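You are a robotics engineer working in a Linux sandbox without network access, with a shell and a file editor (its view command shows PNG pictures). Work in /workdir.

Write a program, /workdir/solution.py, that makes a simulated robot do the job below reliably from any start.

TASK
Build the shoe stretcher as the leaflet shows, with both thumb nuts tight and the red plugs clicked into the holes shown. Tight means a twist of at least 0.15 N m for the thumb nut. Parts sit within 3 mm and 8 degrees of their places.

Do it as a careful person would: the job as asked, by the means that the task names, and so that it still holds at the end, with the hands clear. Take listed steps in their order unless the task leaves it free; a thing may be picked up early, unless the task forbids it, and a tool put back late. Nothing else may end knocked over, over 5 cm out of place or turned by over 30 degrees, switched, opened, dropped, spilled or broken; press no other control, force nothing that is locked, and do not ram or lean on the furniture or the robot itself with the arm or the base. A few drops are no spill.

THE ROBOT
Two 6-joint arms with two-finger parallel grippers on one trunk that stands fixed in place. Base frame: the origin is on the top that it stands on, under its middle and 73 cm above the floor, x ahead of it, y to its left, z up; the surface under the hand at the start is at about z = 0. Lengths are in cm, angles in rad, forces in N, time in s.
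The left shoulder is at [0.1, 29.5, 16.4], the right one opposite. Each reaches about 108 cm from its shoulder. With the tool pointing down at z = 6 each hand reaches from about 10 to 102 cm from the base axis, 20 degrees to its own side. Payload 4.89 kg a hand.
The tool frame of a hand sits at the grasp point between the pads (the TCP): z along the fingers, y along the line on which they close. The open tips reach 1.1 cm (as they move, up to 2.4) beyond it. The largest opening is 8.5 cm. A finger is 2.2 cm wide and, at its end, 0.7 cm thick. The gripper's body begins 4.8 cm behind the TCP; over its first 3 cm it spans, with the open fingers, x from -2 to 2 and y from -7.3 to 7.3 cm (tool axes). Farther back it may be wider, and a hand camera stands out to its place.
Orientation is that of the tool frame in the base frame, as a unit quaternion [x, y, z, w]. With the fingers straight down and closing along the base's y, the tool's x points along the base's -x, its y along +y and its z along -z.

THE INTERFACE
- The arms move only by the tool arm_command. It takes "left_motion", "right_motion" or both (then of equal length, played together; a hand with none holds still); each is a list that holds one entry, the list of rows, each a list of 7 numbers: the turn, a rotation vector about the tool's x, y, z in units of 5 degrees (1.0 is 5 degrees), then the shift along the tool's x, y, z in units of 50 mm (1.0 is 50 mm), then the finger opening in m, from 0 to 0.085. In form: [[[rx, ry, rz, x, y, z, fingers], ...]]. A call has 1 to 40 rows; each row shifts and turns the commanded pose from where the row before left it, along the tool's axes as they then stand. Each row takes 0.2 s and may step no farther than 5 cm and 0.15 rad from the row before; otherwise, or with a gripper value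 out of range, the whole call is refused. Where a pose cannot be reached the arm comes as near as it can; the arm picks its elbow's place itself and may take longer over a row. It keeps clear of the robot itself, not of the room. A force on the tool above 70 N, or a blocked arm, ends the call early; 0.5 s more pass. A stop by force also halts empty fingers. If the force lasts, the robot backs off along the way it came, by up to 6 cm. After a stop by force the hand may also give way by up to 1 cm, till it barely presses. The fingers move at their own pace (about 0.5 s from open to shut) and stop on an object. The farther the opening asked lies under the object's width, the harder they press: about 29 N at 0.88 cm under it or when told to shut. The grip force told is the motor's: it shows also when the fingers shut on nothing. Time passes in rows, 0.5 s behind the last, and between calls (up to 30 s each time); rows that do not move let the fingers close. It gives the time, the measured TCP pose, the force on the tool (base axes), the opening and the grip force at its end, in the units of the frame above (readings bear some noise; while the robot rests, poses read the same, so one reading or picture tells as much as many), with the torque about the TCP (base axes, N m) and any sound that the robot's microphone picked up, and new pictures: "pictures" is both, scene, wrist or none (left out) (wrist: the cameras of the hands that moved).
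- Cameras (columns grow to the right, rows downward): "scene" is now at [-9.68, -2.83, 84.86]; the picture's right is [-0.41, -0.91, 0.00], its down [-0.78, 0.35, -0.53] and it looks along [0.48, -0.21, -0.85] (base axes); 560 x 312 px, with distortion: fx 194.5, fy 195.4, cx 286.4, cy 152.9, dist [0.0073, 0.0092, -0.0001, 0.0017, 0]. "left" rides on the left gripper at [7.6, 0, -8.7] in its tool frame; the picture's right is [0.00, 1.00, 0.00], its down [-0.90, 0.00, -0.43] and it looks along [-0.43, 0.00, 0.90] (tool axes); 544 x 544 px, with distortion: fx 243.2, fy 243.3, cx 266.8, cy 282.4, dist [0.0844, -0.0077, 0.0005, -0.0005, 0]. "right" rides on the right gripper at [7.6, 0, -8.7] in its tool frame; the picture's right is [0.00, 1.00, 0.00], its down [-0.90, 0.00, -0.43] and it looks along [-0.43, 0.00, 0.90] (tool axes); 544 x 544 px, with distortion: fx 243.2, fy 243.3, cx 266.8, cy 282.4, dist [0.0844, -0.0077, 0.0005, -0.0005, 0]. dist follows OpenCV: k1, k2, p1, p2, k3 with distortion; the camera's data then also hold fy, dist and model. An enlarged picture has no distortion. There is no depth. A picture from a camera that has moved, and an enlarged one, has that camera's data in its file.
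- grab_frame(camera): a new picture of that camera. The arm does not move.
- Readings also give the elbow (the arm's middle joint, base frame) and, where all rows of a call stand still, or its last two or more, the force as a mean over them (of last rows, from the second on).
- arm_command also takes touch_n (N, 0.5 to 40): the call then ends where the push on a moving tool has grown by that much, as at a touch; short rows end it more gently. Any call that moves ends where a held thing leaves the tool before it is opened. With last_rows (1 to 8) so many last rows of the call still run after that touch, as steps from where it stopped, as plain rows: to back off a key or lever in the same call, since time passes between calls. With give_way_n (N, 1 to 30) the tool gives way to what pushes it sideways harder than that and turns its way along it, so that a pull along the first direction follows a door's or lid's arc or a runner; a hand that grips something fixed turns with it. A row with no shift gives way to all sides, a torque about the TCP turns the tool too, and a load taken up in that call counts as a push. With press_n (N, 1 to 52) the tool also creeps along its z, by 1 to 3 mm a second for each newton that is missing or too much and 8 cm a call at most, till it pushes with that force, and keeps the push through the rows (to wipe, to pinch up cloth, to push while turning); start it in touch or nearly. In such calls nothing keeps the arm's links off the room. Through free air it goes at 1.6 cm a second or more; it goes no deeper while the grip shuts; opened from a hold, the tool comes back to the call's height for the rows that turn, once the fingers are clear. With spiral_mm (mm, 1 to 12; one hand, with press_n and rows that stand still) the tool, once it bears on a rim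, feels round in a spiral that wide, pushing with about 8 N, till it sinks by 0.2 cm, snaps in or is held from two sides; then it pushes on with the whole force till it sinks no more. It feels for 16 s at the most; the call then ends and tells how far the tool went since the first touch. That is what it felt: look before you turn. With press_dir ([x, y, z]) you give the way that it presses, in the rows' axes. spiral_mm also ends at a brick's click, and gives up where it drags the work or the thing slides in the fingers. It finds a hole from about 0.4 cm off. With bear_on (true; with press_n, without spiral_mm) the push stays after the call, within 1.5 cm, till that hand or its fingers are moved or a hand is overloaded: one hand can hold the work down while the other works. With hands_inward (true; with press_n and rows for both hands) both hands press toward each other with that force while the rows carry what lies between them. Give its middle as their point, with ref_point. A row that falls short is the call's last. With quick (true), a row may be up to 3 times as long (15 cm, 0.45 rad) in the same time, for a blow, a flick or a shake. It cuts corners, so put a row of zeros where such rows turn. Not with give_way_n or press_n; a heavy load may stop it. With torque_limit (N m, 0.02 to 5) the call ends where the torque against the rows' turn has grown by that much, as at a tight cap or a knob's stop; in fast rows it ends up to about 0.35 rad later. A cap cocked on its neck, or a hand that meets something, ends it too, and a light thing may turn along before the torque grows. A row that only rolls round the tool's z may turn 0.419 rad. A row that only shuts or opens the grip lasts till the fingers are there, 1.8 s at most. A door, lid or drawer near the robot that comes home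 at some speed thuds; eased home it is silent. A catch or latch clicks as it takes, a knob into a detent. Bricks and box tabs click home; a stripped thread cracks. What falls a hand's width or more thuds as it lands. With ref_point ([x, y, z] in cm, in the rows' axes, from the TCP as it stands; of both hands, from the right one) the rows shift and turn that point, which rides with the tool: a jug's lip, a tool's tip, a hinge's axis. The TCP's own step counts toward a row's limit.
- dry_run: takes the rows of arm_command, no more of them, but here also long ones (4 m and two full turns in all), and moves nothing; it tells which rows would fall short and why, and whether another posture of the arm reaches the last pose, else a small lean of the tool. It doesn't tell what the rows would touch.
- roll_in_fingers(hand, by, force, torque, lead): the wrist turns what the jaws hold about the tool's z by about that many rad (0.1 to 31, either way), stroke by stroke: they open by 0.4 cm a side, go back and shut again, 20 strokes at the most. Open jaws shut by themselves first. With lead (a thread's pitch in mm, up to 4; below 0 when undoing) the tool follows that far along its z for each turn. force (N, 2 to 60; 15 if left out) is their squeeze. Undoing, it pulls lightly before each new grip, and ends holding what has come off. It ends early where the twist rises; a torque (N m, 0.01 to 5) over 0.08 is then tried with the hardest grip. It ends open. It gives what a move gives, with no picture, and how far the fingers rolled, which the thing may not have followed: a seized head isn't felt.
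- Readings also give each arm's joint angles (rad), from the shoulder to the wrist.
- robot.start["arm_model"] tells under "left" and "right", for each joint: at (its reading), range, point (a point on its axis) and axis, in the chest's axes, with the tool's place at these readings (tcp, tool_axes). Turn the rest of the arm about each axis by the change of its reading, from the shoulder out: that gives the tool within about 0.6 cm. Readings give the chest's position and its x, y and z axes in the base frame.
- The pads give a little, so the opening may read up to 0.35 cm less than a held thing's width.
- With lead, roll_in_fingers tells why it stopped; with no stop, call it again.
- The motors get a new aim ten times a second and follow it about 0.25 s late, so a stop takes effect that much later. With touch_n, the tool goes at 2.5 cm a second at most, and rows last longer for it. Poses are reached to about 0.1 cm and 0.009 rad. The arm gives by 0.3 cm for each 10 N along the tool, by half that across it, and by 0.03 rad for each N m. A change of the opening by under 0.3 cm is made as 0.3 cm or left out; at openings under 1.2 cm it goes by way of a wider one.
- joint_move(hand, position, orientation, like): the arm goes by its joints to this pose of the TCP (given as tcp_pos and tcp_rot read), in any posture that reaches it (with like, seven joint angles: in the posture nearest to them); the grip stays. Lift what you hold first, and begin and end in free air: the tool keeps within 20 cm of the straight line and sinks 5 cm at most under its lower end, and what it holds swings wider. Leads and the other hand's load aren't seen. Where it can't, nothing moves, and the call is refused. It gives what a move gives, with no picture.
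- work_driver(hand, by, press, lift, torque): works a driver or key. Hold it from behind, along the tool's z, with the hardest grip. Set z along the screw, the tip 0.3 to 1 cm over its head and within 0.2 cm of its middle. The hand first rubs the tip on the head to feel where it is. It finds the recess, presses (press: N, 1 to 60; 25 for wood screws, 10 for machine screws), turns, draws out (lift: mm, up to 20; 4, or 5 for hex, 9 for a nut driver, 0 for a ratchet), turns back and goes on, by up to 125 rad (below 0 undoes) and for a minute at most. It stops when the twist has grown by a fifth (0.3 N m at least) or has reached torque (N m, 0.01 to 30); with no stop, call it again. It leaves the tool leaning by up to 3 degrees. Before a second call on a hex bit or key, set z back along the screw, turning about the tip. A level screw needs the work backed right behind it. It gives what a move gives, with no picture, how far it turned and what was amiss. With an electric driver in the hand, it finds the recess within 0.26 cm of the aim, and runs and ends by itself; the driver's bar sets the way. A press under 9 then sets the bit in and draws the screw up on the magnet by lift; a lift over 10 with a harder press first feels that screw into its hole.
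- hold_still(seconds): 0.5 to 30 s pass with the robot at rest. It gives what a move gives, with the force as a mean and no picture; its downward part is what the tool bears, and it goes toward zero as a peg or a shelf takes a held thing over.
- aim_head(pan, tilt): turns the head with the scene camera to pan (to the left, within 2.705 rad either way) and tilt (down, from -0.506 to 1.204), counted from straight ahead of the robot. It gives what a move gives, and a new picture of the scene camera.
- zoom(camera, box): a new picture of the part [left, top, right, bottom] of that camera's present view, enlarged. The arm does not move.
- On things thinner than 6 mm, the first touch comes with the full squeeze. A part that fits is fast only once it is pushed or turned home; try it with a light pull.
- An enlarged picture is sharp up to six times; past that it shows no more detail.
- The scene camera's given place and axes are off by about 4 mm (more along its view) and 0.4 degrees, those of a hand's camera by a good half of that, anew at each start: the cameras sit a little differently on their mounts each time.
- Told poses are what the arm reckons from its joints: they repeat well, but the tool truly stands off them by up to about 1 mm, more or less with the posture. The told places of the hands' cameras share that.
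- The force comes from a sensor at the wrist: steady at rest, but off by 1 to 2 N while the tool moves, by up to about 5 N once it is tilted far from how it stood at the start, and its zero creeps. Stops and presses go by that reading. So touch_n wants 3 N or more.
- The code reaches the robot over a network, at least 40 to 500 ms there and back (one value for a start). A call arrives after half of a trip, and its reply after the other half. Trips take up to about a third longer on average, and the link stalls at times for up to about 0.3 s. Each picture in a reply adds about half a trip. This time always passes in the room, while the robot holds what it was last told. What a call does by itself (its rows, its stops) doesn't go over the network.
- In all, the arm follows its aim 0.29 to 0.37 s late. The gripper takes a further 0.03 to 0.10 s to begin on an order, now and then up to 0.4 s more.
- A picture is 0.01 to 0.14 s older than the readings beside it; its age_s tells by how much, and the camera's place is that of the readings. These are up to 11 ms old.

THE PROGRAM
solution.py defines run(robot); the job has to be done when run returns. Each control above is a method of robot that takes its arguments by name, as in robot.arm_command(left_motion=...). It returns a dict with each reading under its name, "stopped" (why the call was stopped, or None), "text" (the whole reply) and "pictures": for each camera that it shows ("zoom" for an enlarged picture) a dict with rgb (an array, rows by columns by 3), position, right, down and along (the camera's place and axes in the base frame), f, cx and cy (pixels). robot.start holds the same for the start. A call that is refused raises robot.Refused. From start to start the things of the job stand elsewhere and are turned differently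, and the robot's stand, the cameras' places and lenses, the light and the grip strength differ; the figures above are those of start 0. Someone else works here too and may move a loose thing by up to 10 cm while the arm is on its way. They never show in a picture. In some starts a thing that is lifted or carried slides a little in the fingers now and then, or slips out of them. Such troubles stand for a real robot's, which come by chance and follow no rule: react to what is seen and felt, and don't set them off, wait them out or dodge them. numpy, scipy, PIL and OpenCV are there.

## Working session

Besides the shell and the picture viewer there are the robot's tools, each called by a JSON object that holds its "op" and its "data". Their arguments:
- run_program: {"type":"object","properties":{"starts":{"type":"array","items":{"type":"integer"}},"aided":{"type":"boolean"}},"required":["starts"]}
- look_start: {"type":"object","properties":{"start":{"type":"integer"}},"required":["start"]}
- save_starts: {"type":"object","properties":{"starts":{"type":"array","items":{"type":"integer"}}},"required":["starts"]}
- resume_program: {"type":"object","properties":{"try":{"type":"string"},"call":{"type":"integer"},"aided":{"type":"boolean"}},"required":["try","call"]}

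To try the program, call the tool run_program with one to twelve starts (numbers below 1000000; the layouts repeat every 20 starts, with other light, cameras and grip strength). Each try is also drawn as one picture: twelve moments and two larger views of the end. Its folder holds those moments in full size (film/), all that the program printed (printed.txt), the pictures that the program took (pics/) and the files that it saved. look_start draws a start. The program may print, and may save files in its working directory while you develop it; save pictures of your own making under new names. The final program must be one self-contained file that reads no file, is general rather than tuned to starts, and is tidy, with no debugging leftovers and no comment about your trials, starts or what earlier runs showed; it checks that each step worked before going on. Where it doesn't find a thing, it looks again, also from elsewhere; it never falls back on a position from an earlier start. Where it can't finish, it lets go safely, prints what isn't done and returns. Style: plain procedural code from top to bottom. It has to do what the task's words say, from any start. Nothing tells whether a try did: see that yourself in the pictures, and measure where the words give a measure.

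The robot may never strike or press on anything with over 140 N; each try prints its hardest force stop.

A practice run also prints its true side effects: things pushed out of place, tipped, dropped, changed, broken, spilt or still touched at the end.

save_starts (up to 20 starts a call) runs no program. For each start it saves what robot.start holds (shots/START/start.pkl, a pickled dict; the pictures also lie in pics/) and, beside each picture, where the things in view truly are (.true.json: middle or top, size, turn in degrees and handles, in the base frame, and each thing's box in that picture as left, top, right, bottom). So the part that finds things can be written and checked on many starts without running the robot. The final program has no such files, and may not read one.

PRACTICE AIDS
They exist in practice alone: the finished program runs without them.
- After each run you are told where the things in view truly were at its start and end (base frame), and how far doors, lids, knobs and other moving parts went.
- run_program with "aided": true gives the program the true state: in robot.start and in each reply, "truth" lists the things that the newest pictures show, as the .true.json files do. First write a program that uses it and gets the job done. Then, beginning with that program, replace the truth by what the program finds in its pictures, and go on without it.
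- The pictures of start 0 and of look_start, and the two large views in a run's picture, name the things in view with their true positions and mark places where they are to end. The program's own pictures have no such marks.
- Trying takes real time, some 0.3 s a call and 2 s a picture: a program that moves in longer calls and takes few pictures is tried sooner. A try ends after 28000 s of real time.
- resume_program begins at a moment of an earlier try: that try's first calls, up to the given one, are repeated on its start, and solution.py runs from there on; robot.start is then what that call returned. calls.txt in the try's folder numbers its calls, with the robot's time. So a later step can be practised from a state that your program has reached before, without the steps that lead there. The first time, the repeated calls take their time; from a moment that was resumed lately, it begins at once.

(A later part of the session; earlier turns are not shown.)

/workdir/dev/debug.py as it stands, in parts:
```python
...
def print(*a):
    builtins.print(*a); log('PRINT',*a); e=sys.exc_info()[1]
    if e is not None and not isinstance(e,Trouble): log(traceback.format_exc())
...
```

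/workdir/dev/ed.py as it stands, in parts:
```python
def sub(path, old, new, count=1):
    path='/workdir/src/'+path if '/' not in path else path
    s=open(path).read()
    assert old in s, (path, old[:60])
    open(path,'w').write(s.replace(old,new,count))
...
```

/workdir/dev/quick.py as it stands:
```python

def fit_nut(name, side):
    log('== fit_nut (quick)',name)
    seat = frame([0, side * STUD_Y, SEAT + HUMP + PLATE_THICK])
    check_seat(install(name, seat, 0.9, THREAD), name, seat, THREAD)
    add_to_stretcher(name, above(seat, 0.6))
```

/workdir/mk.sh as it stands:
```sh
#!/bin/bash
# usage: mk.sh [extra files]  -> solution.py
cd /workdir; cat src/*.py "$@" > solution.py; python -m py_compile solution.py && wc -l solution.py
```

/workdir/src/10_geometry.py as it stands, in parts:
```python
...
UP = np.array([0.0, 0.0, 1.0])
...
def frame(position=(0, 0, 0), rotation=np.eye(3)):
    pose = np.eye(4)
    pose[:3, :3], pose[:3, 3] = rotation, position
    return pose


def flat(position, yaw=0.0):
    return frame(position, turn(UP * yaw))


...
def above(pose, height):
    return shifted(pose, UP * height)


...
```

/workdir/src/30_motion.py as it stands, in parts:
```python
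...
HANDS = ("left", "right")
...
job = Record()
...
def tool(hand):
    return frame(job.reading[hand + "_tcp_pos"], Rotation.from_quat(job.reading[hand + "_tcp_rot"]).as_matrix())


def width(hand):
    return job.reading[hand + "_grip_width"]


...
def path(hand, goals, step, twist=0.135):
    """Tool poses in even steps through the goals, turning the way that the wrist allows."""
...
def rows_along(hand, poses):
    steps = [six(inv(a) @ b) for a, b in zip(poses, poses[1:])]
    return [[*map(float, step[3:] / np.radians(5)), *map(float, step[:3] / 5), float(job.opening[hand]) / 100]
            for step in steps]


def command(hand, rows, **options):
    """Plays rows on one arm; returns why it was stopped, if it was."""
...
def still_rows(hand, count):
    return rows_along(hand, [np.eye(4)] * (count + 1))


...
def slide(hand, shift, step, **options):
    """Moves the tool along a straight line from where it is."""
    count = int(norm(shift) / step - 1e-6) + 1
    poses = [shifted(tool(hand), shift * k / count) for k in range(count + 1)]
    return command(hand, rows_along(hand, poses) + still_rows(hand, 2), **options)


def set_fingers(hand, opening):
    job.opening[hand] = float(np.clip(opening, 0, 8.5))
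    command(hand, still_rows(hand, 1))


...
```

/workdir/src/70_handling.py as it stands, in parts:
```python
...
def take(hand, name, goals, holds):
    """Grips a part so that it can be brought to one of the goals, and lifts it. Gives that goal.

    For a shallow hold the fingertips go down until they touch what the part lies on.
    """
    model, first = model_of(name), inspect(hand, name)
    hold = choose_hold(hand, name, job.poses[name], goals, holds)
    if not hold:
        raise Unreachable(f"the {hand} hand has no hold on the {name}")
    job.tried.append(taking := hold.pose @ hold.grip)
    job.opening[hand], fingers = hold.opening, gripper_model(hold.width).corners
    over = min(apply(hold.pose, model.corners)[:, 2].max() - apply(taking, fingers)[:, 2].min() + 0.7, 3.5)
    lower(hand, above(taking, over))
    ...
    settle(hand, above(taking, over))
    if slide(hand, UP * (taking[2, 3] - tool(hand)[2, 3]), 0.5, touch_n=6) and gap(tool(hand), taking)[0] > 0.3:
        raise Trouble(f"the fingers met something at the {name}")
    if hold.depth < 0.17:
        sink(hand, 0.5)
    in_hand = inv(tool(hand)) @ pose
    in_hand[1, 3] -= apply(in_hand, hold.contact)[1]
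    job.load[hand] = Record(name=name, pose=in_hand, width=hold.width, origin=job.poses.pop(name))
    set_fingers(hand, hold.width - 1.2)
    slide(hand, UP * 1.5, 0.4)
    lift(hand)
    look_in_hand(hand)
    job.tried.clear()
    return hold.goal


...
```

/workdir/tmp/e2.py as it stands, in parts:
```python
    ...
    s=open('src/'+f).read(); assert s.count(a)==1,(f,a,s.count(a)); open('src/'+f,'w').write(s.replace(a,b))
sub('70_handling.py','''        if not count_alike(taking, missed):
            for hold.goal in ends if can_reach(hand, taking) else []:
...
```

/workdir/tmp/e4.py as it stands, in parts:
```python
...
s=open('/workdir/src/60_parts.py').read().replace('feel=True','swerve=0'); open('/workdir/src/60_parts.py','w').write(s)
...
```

```bash
cd /workdir && for f in $(grep -l "stops so far" runs/022_*/log.txt runs/021_*/log.txt runs/019_*/log.txt 2>/dev/null); do echo "### $f"; n=$(grep -n "stops so far" $f | head -1 | cut -d: -f1); sed -n "$((n-14)),$((n+6))p" $f | grep -v " dry " | cut -c1-330; done
```

```text
### runs/022_start611/log.txt
  jdg107 v[107, 108] nut q 0.85 [ 27.   -27.02   2.42] yaw -176.5 lean [-1.   0.9] FLIP | moved [-0.   -0.01 -0.02] [0.9 1.  0.4] | true-fit [-0.09 -0.07 -0.02] yaw 64.0 tilt 180
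  jdg108 v[108] nut q 0.85 [ 26.99 -27.04   2.39] yaw -177.0 lean [-1.   1.1] FLIP | moved [ 0.01 -0.02  0.04] [0.  0.2 0.5] | true-fit [-0.08 -0.05  0.01] yaw 64.0 tilt 180
   #402 t866 R 3  [ 28.22 -26.96   5.61] y3.3 F[-0.41, -0.68, 2.01] T[0.06, -0.28, -0.07] w4.14 g0.0 
   #403 t869 R 7 {'touch_n': 6} [ 28.23 -26.97   3.55] y3.3 F[-0.27, -0.53, 2.09] T[0.02, -0.27, -0.05] w4.14 g0.1 
   #404 t871 R 6 {'touch_n': 4} [ 28.21 -26.97   3.33] y3.3 F[-0.2, -0.8, 2.6] T[0.05, -0.24, -0.07] w4.14 g0.0 stopped in row 4 (right hand): TOUCH
   #405 t872 R 1  [ 28.3  -26.99   3.45] y3.4 F[0.83, -0.8, 5.44] T[0.05, -0.24, -0.09] w2.17 g38.0 
   #406 t875 R 6  [ 28.19 -26.97   4.82] y3.3 F[-0.76, -0.72, 1.14] T[0.04, -0.28, -0.08] w2.17 g38.3 
   #407 t877 R 7  [ 28.26 -26.95  12.37] y3.3 F[-0.48, -0.82, 1.67] T[0.07, -0.19, -0.1] w2.17 g38.5 
  fit109 v[109] nut q 0.86 [ 26.77 -27.01  11.43] yaw -176.6 lean [-0.1  2.5] FLIP | moved [0.26 0.03 0.01] [-0.1  2.5  0.1] | true-fit [-0.04 -0.09 -0.13] yaw 75.0 tilt 179
   <- take [36.5  20.44  2.16] yaw -173.9 lean [ 67.9 -59.1] FLIP
== set_down right [1440s]
   #409 t884 R 23  [35.95 19.61 12.38] y48.0 F[0.23, 0.22, -2.31] T[0.2, -0.14, 0.03] w2.17 g38.1 
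   #410 t893 R 40 {'touch_n': 4} [35.88 19.59  6.44] y48.0 F[-0.1, -0.1, -2.5] T[0.17, -0.16, 0.0] w2.17 g38.3 
   #411 t898 R 23 {'touch_n': 4} [35.98 19.09  6.21] y48.0 F[0.3, 0.3, -2.9] T[0.19, -0.16, -0.01] w2.17 g38.6 stopped in row 17 (right hand): the arm was blocked (forearm on something outside)
      > the right forearm leant on something, up to 80 N | hardest press of base, trunk or arm so far: 79 N | stops so far: 1
   #412 t903 R 22 {'touch_n': 4} [36.16 18.67  6.16] y47.9 F[0.4, 0.3, -3.1] T[0.19, -0.16, -0.01] w2.17 g38.2 stopped in row 15 (right hand): the arm was blocked (forearm on something outside)
      > the right forearm leant on something, up to 81 N | hardest press of base, trunk or arm so far: 80 N | stops so far: 2
   #413 t904 R 1  [36.17 18.68  6.16] y47.9 F[0.34, 0.48, -2.81] T[0.2, -0.15, 0.01] w3.31 g0.1 
      > hardest press of base, trunk or arm so far: 80 N | stops so far: 2
   #414 t907 R 7  [36.15 18.68 12.33] y47.9 F[-0.07, 0.06, -2.66] T[0.22, -0.2, -0.01] w3.31 g0.1 
      > hardest press of base, trunk or arm so far: 80 N | stops so far: 2
### runs/022_start614/log.txt
== inspect left left half [159s]
   #76 t131 R 16  [ 41.08 -17.79  63.02] y-0.1 F[-1.29, -0.42, 0.76] T[0.03, -0.07, -0.01] w8.51 g0.0 
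   #78 t135 L 17  [31.77 12.08 15.42] y-29.7 F[0.59, -1.06, 0.4] T[0.12, 0.1, 0.0] w8.51 g0.1 
  jdg025 v[33] left half q 0.73 [24.07 21.54  1.  ] yaw -85.9 lean [-0.   0.1] | moved [ 0.04 -0.16  0.  ] [-0.1 -0.   0.2] | true-fit [-0.03  0.02 -0.01] yaw -86.0 tilt 0
   choose_hold fitting_holds left left half at [24.07 21.54  1.  ] yaw -85.9 lean [ 0. -0.] 1 goals (1s) -> tool [24.77 16.68  4.52] yaw 94.1 lean [ 0. -0.] FLIP w 3.9 open 5.7 goal tool [ 26.42 -19.91   4.9 ] yaw 90.4 lean [-0. -0.] FLIP
   #82 t140 L 12  [24.82 16.7  12.32] y-85.5 F[-0.19, -1.43, 0.96] T[0.26, -0.02, -0.01] w5.72 g0.0 
   #83 t143 L 11 {'touch_n': 8} [24.73 16.73  7.97] y-86.0 F[0.06, -1.34, 0.48] T[0.18, 0.01, 0.01] w5.72 g0.2 
  jdg026 v[33, 34] left half q 0.74 [24.09 21.54  0.99] yaw -85.9 lean [-0.1 -0. ] | moved [-0.    0.01 -0.01] [ 0.  -0.1 -0. ] | true-fit [-0.04  0.01 -0.  ] yaw -86.0 tilt 0
  jdg027 v[34] left half q 0.78 [24.1  21.57  1.02] yaw -85.9 lean [-0. -0.] | moved [-0.02  0.01  0.03] [0.  0.1 0. ] | true-fit [-0.05 -0.01 -0.02] yaw -86.0 tilt 0
   #85 t145 L 3  [24.7  16.63  7.96] y-86.0 F[-0.22, -1.57, 1.0] T[0.22, 0.0, 0.0] w5.72 g0.0 
   #86 t147 L 3  [24.82 16.71  8.08] y-86.0 F[-0.57, -0.83, 1.01] T[0.12, -0.07, 0.0] w5.72 g0.1 
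   #87 t150 L 10 {'touch_n': 6} [24.86 16.69  4.57] y-86.0 F[-0.07, -0.24, 0.98] T[0.03, -0.01, 0.0] w5.72 g0.1 
   #88 t151 L 1  [24.84 16.71  4.63] y-86.0 F[-0.67, 0.24, 3.51] T[-0.05, -0.03, -0.01] w3.89 g38.5 
   #89 t152 L 6  [24.84 16.7   4.63] y-86.0 F[0.2, 0.1, 0.7] T[0.02, 0.0, 0.0] w3.89 g38.8 stopped in row 1 (left hand): the force on the tool passed its limit at 70 N (the readings are from after the stop)
      > stops so far: 1, the hardest at 70 N
   #90 t154 L 8  [24.84 16.68 12.32] y-86.0 F[-0.44, -0.51, -0.12] T[0.05, -0.01, -0.02] w3.89 g38.3 
      > stops so far: 1, the hardest at 70 N
  fit028 v[35] left half q 0.82 [24.15 21.6   8.73] yaw -86.2 lean [0. 0.] | moved [-0.02 -0.   -0.06] [-0.3 -0.5 -0.3] | true-fit [ 0.03 -0.04 -0.03] yaw -86.0 tilt 0
   <- take [ 26.04 -15.02   1.38] yaw -89.6 lean [-0. -0.]
== put_on left spindle [190s]
== sight_seat left spindle [190s]
### runs/022_start615/log.txt
== take right right half [563s]
== inspect right right half [563s]
   #240 t368 L 18  [41.28 17.88 63.01] y-0.1 F[-0.76, -0.26, 0.19] T[0.05, -0.05, -0.01] w6.07 g0.2 
   #242 t373 R 18  [23.17 -7.74 15.09] y42.8 F[-0.15, -0.16, -0.6] T[0.09, 0.01, 0.02] w8.51 g0.0 
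  jdg059 v[61] right half q 0.71 [ 23.07 -10.21   1.52] yaw -148.8 lean [ 0.  -7.7] | moved [0.01 0.01 0.01] [-0.1  0.   0. ] | true-fit [-0.17 -0.05 -0.02] yaw -149.0 tilt 8
   choose_hold fitting_holds right right half at [ 23.07 -10.21   1.52] yaw -148.8 lean [ 0.  -7.7] 1 goals (0s) -> tool [ 18.26 -12.43   4.42] yaw -148.8 lean [ 0.  -7.7] FLIP w 3.9 open 5.7 goal tool [28.36  1.36  4.9 ] yaw -97.2 lean [ 0. -0.] FLIP
   #246 t375 R 6  [ 18.3  -12.43  12.28] y31.1 F[-0.71, -0.47, -0.89] T[0.05, -0.04, 0.0] w5.73 g0.0 
   #247 t378 R 11 {'touch_n': 8} [ 18.29 -12.42   7.93] y31.1 F[-0.6, 0.02, -0.56] T[-0.01, -0.11, -0.01] w5.73 g0.1 
  jdg060 v[61, 62] right half q 0.72 [ 23.07 -10.21   1.53] yaw -148.8 lean [-0.  -7.7] | moved [-0.    0.    0.01] [ 0.1 -0.  -0. ] | true-fit [-0.17 -0.06 -0.03] yaw -149.0 tilt 8
  jdg061 v[62] right half q 0.74 [ 23.08 -10.21   1.52] yaw -148.8 lean [-0.1 -7.8] | moved [-0.01  0.   -0.01] [0.1 0.1 0. ] | true-fit [-0.17 -0.06 -0.02] yaw -149.0 tilt 8
   #249 t380 R 3  [ 18.28 -12.44   7.93] y31.2 F[-0.54, -0.17, -0.57] T[0.08, -0.12, 0.0] w5.73 g0.1 
   #250 t381 R 3  [ 18.19 -12.49   7.94] y31.1 F[-0.51, -0.25, -0.42] T[0.06, -0.12, 0.01] w5.73 g0.1 
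   #251 t384 R 10 {'touch_n': 6} [ 18.22 -12.46   4.43] y31.1 F[-0.54, -0.53, -0.66] T[0.07, -0.1, 0.0] w5.73 g0.1 
   #252 t385 R 1  [ 18.2  -12.45   4.51] y31.3 F[-1.88, -1.39, 2.94] T[-0.01, -0.02, -0.02] w3.89 g36.3 stopped in row 1 (right hand): the force on the tool passed its limit at 70 N (the readings are from after the stop)
      > stops so far: 1, the hardest at 70 N
   #253 t387 R 6  [ 18.17 -12.51   5.93] y31.1 F[-0.41, -0.29, -2.41] T[0.08, -0.05, -0.01] w3.89 g36.7 
      > stops so far: 1, the hardest at 70 N
   #254 t389 R 7  [ 18.19 -12.5   12.28] y31.1 F[-0.93, -0.48, -2.26] T[0.02, -0.16, -0.02] w3.89 g36.6 
      > stops so far: 1, the hardest at 70 N
  fit062 v[63] right half q 0.77 [ 23.02 -10.26   9.33] yaw -148.4 lean [-0.1 -7.8] | moved [ 0.03 -0.02 -0.06] [ 0.1 -0.1  0.5] | true-fit [-0.14 -0.08 -0.03] yaw -148.0 tilt 8
   <- take [29.32  6.17  1.38] yaw -97.2 lean [0. 0.]
### runs/022_start618/log.txt
  jdg179 v[192, 193] nut q 0.76 [36.94 28.66  2.35] yaw -32.5 lean [-3.3 -0.5] FLIP | moved [-0.01  0.01  0.05] [-2.5  2.2  0.1] | true-fit [-0.05 -0.02  0.05] yaw 156.0 tilt 180
  jdg180 v[193] nut q 0.82 [36.91 28.62  2.4 ] yaw -31.6 lean [-2.9 -0.6] FLIP | moved [-0.01  0.05 -0.06] [ 0.4 -0.1 -1. ] | true-fit [-0.01  0.01 -0.  ] yaw 156.0 tilt 180
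   #839 t1468 R 3  [35.86 29.28  5.61] y147.2 F[-2.48, -0.67, 0.62] T[0.14, -0.19, 0.13] w4.15 g0.0 
   #840 t1471 R 7 {'touch_n': 6} [35.89 29.29  3.49] y147.2 F[-2.0, -0.7, 0.78] T[0.15, -0.16, 0.11] w4.12 g0.1 
   #841 t1472 R 6 {'touch_n': 4} [35.88 29.31  3.39] y147.3 F[-2.0, -0.9, 1.6] T[0.15, -0.18, 0.09] w4.15 g0.0 stopped in row 4 (right hand): TOUCH
   #842 t1474 R 1  [35.81 29.32  3.52] y147.1 F[-3.26, -1.47, 3.1] T[0.13, -0.24, 0.13] w2.29 g35.8 
   #843 t1476 R 6  [35.88 29.31  4.84] y147.2 F[-2.42, -1.09, 0.14] T[0.16, -0.19, 0.14] w2.29 g35.8 
   #844 t1478 R 7  [35.87 29.33 12.38] y147.5 F[-2.43, -1.24, 0.2] T[0.16, -0.22, 0.15] w2.29 g35.9 
  fit181 v[194] nut q 0.89 [36.94 28.62 11.23] yaw -32.6 lean [-1.7 -2. ] FLIP | moved [0.01 0.01 0.17] [-0.   2.3 -0. ] | true-fit [-0.07  0.    0.07] yaw 157.0 tilt 180
   <- take [36.46 28.37  2.16] yaw 176.4 lean [ 60.9 -66.3] FLIP
== set_down right [2059s]
   #846 t1483 R 20  [35.51 27.58 12.23] y42.1 F[-2.31, -2.98, 0.58] T[0.27, -0.21, 0.02] w2.29 g35.7 
   #847 t1492 R 40 {'touch_n': 4} [35.46 27.58  6.28] y42.1 F[-2.3, -3.1, 0.8] T[0.24, -0.18, 0.0] w2.23 g36.0 
   #848 t1496 R 25 {'touch_n': 4} [35.41 27.72  6.54] y41.8 F[-2.4, -3.1, 0.2] T[0.28, -0.24, -0.01] w2.23 g35.1 stopped in row 15 (right hand): the arm was blocked (forearm on something outside)
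      > the right forearm leant on something, up to 82 N | hardest press of base, trunk or arm so far: 81 N | stops so far: 1
   #849 t1501 R 27 {'touch_n': 4} [35.35 27.86  7.04] y41.5 F[-2.1, -3.1, 0.3] T[0.26, -0.2, 0.02] w2.23 g35.9 stopped in row 14 (right hand): the arm was blocked (forearm on something outside)
      > the right forearm leant on something, up to 81 N | hardest press of base, trunk or arm so far: 81 N | stops so far: 2
   #850 t1502 R 1  [35.34 27.86  7.05] y41.5 F[-2.08, -3.02, 0.46] T[0.28, -0.23, 0.02] w3.44 g0.0 
      > hardest press of base, trunk or arm so far: 81 N | stops so far: 2
   #851 t1504 R 6  [35.33 27.87 12.31] y41.5 F[-2.32, -3.04, 0.72] T[0.26, -0.2, 0.0] w3.44 g0.0 
      > hardest press of base, trunk or arm so far: 81 N | stops so far: 2
```

```bash
cd /workdir && ls runs | wc -l; grep -H "passed its limit" runs/*/log.txt | sed 's/F\[.*\] w/ w/' | cut -c1-230
```

```text
134
runs/009_start11/log.txt:   #115 t182 R 18  [25.85 -8.03  9.26] y-0.2  w0.0 g0.1 stopped in row 18 (right hand): the force on the tool passed its limit at 70 N (the readings are from after the stop); the commanded pose is now the 
runs/009_start11/log.txt:      > right joints allow a turn about the tool's z of: [2.269, -3.665] | stops so far: 1, the hardest at 70 N | stopped in row 18 (right hand): the force on the tool passed its limit at 70 N (the reading
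runs/009_start8/log.txt:   #109 t157 R 18  [ 26.41 -10.11   8.4 ] y-0.2  w0.56 g0.0 stopped in row 18 (right hand): the force on the tool passed its limit at 86 N (the readings are from after the stop); the commanded pose is now t
runs/009_start8/log.txt:      > right joints allow a turn about the tool's z of: [2.269, -3.665] | stops so far: 1, the hardest at 86 N | stopped in row 18 (right hand): the force on the tool passed its limit at 86 N (the readings
runs/015_start229/log.txt:   #147 t247 R 1  [ 18.22 -15.92   4.62] y3.4  w3.88 g34.4 stopped in row 1 (right hand): the force on the tool passed its limit at 70 N (the readings are from after the stop)
runs/016_start308/log.txt:   #111 t179 L 1  [29.73 26.8   4.62] y-85.9  w3.87 g35.8 stopped in row 1 (left hand): the force on the tool passed its limit at 70 N (the readings are from after the stop)
runs/016_start308/log.txt:   #389 t666 L 5 {'press_n': 8, 'press_dir': [0.0, 0.01, 1.0], 'spiral_mm': 4} [30.51 -2.88  7.93] y2.7  w2.79 g36.0 stopped in row 5 (left hand): the force on the tool passed its limit at 70 N (the readi
runs/016_start309/log.txt:   #179 t355 R 6  [ 18.41 -15.86   4.64] y3.4  w3.87 g37.4 stopped in row 1 (right hand): the force on the tool passed its limit at 70 N (the readings are from after the stop)
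runs/016_start310/log.txt:   #111 t181 L 1  [29.78 36.81  4.57] y-85.7  w3.88 g37.9 stopped in row 1 (left hand): the force on the tool passed its limit at 70 N (the readings are from after the stop)
runs/022_start614/log.txt:   #89 t152 L 6  [24.84 16.7   4.63] y-86.0  w3.89 g38.8 stopped in row 1 (left hand): the force on the tool passed its limit at 70 N (the readings are from after the stop)
runs/022_start615/log.txt:   #252 t385 R 1  [ 18.2  -12.45   4.51] y31.3  w3.89 g36.3 stopped in row 1 (right hand): the force on the tool passed its limit at 70 N (the readings are from after the stop)
```

```bash
cd /workdir && cat > dev/griptest.py <<'E'

def run(robot):
    job.robot, job.reading, job.clicked = robot, robot.start, False
    job.opening, job.load = {h: robot.start[h + '_grip_width'] for h in HANDS}, dict.fromkeys(HANDS)
    h, rng = 'left', np.random.default_rng(1)
    base = tool(h); count = {}
    def to(goal, n=1):
        return rows_along(h, [tool(h), goal]) + still_rows(h, n)
    for k in range(450):
        style = 'ABC'[k % 3]
        job.opening[h] = 5.7
        command(h, still_rows(h, 1))
        side = np.clip((base[:3, 3] - tool(h)[:3, 3]) @ base[:3, 1], -0.1, 0.1) + rng.normal() * 0.04
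        goal = base @ frame([rng.normal() * 0.05, 0, rng.normal() * 0.05]) @ flat([0, 0, 0], rng.normal() * 0.004)
        goal = goal @ frame([0, (tool(h)[:3, 3] - base[:3, 3]) @ base[:3, 1] + side, 0])
        command(h, rows_along(h, [tool(h), above(goal, 0.6), goal]) + still_rows(h, 2))
        stops, z0 = [], tool(h)[2, 3]
        if style == 'B':
            job.opening[h] = 4.2; stops.append(command(h, still_rows(h, 1)))
        if style == 'C':
            job.opening[h] = 3.7; stops.append(command(h, still_rows(h, 1)))
        job.opening[h] = 2.7
        stops.append(command(h, still_rows(h, 1))); F = job.reading[h + '_force']; dz = tool(h)[2, 3] - z0
        stops.append(command(h, still_rows(h, 1)))
        count[style] = count.get(style, 0) + any(stops)
        if any(stops) or k < 6: print(k, style, [bool(s) and s[20:90] for s in stops], F, round(dz, 2), width(h), tool(h)[:3, 3].round(2))
    print(count)
E
./mk.sh dev/griptest.py
```

```text
1904 solution.py
```

{"op": "resume_program", "data": {"try": "022_start614", "call": 87}}

```text
start 614: the program ran to its end; ended at 3099 s after 2100 calls; force stops 8, the hardest at 70 N; side effects: stretcher far is still touched; picture: runs/033_start614/film.png
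truly, at the start (base frame, cm): stretcher spindle middle [24.0, -10.5, 4.0], turned -90.0 degrees; left wooden toe half middle [24.8, 15.9, 3.1], turned -86.0 degrees; right wooden toe half middle [20.4, -37.8, 3.1], turned 73.0 degrees; brass hinge plate middle [37.5, -3.0, 1.9], turned -90.0 degrees; wooden heel block middle [35.8, -26.0, 3.1], turned 103.0 degrees; thumb nut middle [31.6, -15.9, 1.7], turned -44.0 degrees; thumb nut middle [37.7, 10.5, 1.7], turned 52.0 degrees; red bunion plug middle [35.5, -34.4, 3.0], turned -90.0 degrees; red bunion plug middle [35.5, -39.0, 3.0], turned -90.0 degrees; red bunion plug middle [35.5, -43.6, 3.0], turned -90.0 degrees; stretcher leaflet middle [55.8, -15.0, 13.3], turned -90.0 degrees; drilled plug block middle [35.5, -39.0, 1.9], turned -90.0 degrees; blue work board middle [29.5, -13.0, 0.9], turned -90.0 degrees
truly, at the end (base frame, cm): stretcher spindle middle [24.1, -10.5, 4.0], turned -90.0 degrees; left wooden toe half middle [24.4, 19.7, 3.1], turned -77.0 degrees; right wooden toe half middle [20.4, -37.8, 3.1], turned 71.0 degrees; brass hinge plate middle [37.6, -3.0, 1.9], turned -91.0 degrees; wooden heel block middle [35.9, -26.1, 3.1], turned 103.0 degrees; thumb nut middle [31.7, -15.9, 1.7], turned -44.0 degrees; thumb nut middle [37.8, 10.5, 1.7], turned 52.0 degrees; red bunion plug middle [35.4, -34.5, 3.0], turned -90.0 degrees; red bunion plug middle [35.4, -39.0, 3.0], turned -90.0 degrees; red bunion plug middle [35.4, -43.6, 3.0], turned -90.0 degrees; blue work board middle [29.6, -13.0, 0.9], turned -90.0 degrees; stretcher leaflet middle [55.8, -15.0, 13.3], turned -90.0 degrees
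0 A [False, False] [-0.2, -0.9, 1.2] 0.0 3.89 [24.85 16.74  4.52]
1 B [False, False, False] [0.0, 0.2, 0.6] -0.01 3.89 [24.92 16.72  4.6 ]
2 C [False, False, False] [0.6, -2.1, 0.5] 0.04 3.89 [24.85 16.71  4.6 ]
3 A [False, False] [0.1, 0.1, 2.0] 0.0 3.89 [24.85 16.68  4.65]
4 B [False, False, False] [0.1, -1.1, 1.1] 0.01 3.89 [24.84 16.67  4.62]
5 C [False, False, False] [-2.1, 0.2, 3.0] 0.0 3.89 [24.87 16.64  4.43]
75 A ['ft hand): the force on the tool passed its limit at 70 N (the readings', False] [-0.2, -1.1, 1.3] 0.05 3.89 [24.87 16.65  4.58]
120 A ['ft hand): the force on the tool passed its limit at 70 N (the readings', False] [1.1, -0.9, 2.4] 0.05 3.89 [24.84 16.71  4.58]
201 A ['ft hand): the force on the tool passed its limit at 70 N (the readings', False] [0.6, -0.3, 2.8] 0.06 3.89 [24.81 16.69  4.61]
206 C ['ft hand): the force on the tool passed its limit at 70 N (the readings', False, False] [0.1, 0.3, 3.2] 0.03 3.92 [24.85 16.67  4.6 ]
249 A ['ft hand): the force on the tool passed its limit at 70 N (the readings', False] [1.0, -0.5, 3.1] 0.05 3.92 [24.64 16.65  4.59]
330 A ['ft hand): the force on the tool passed its limit at 70 N (the readings', False] [1.2, 0.0, 1.9] 0.0 3.83 [24.92 16.66  4.58]
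369 A [False, 'ft hand): the force on the tool passed its limit at 70 N (the readings'] [1.8, 0.0, 2.6] 0.05 3.76 [24.79 16.58  4.66]
438 A ['ft hand): the force on the tool passed its limit at 70 N (the readings', False] [0.4, 1.6, 3.4] 0.06 3.76 [24.85 16.66  4.62]
{'A': 7, 'B': 0, 'C': 1}
```

```bash
cd /workdir && python - <<'E'
import sys; sys.path.insert(0,'dev')
from ed import *
sub('70_handling.py','''    set_fingers(hand, hold.width - 1.2)
    slide(hand, UP * 1.5, 0.4)''','''    for opening in (hold.width + 0.3, hold.width - 1.2):
        set_fingers(hand, opening)
    slide(hand, UP * 1.5, 0.4)''')
sub('70_handling.py','''    For a shallow hold the fingertips go down until they touch what the part lies on.
''','''    For a shallow hold the fingertips go down until they touch what the part lies on. They shut in two steps, so as
    to meet the part gently.
''')
E
rm -rf tmp/src_034; cp -r src tmp/src_034; ./mk.sh dev/debug.py dev/quick.py dev/drop.py
```

```text
2017 solution.py
```

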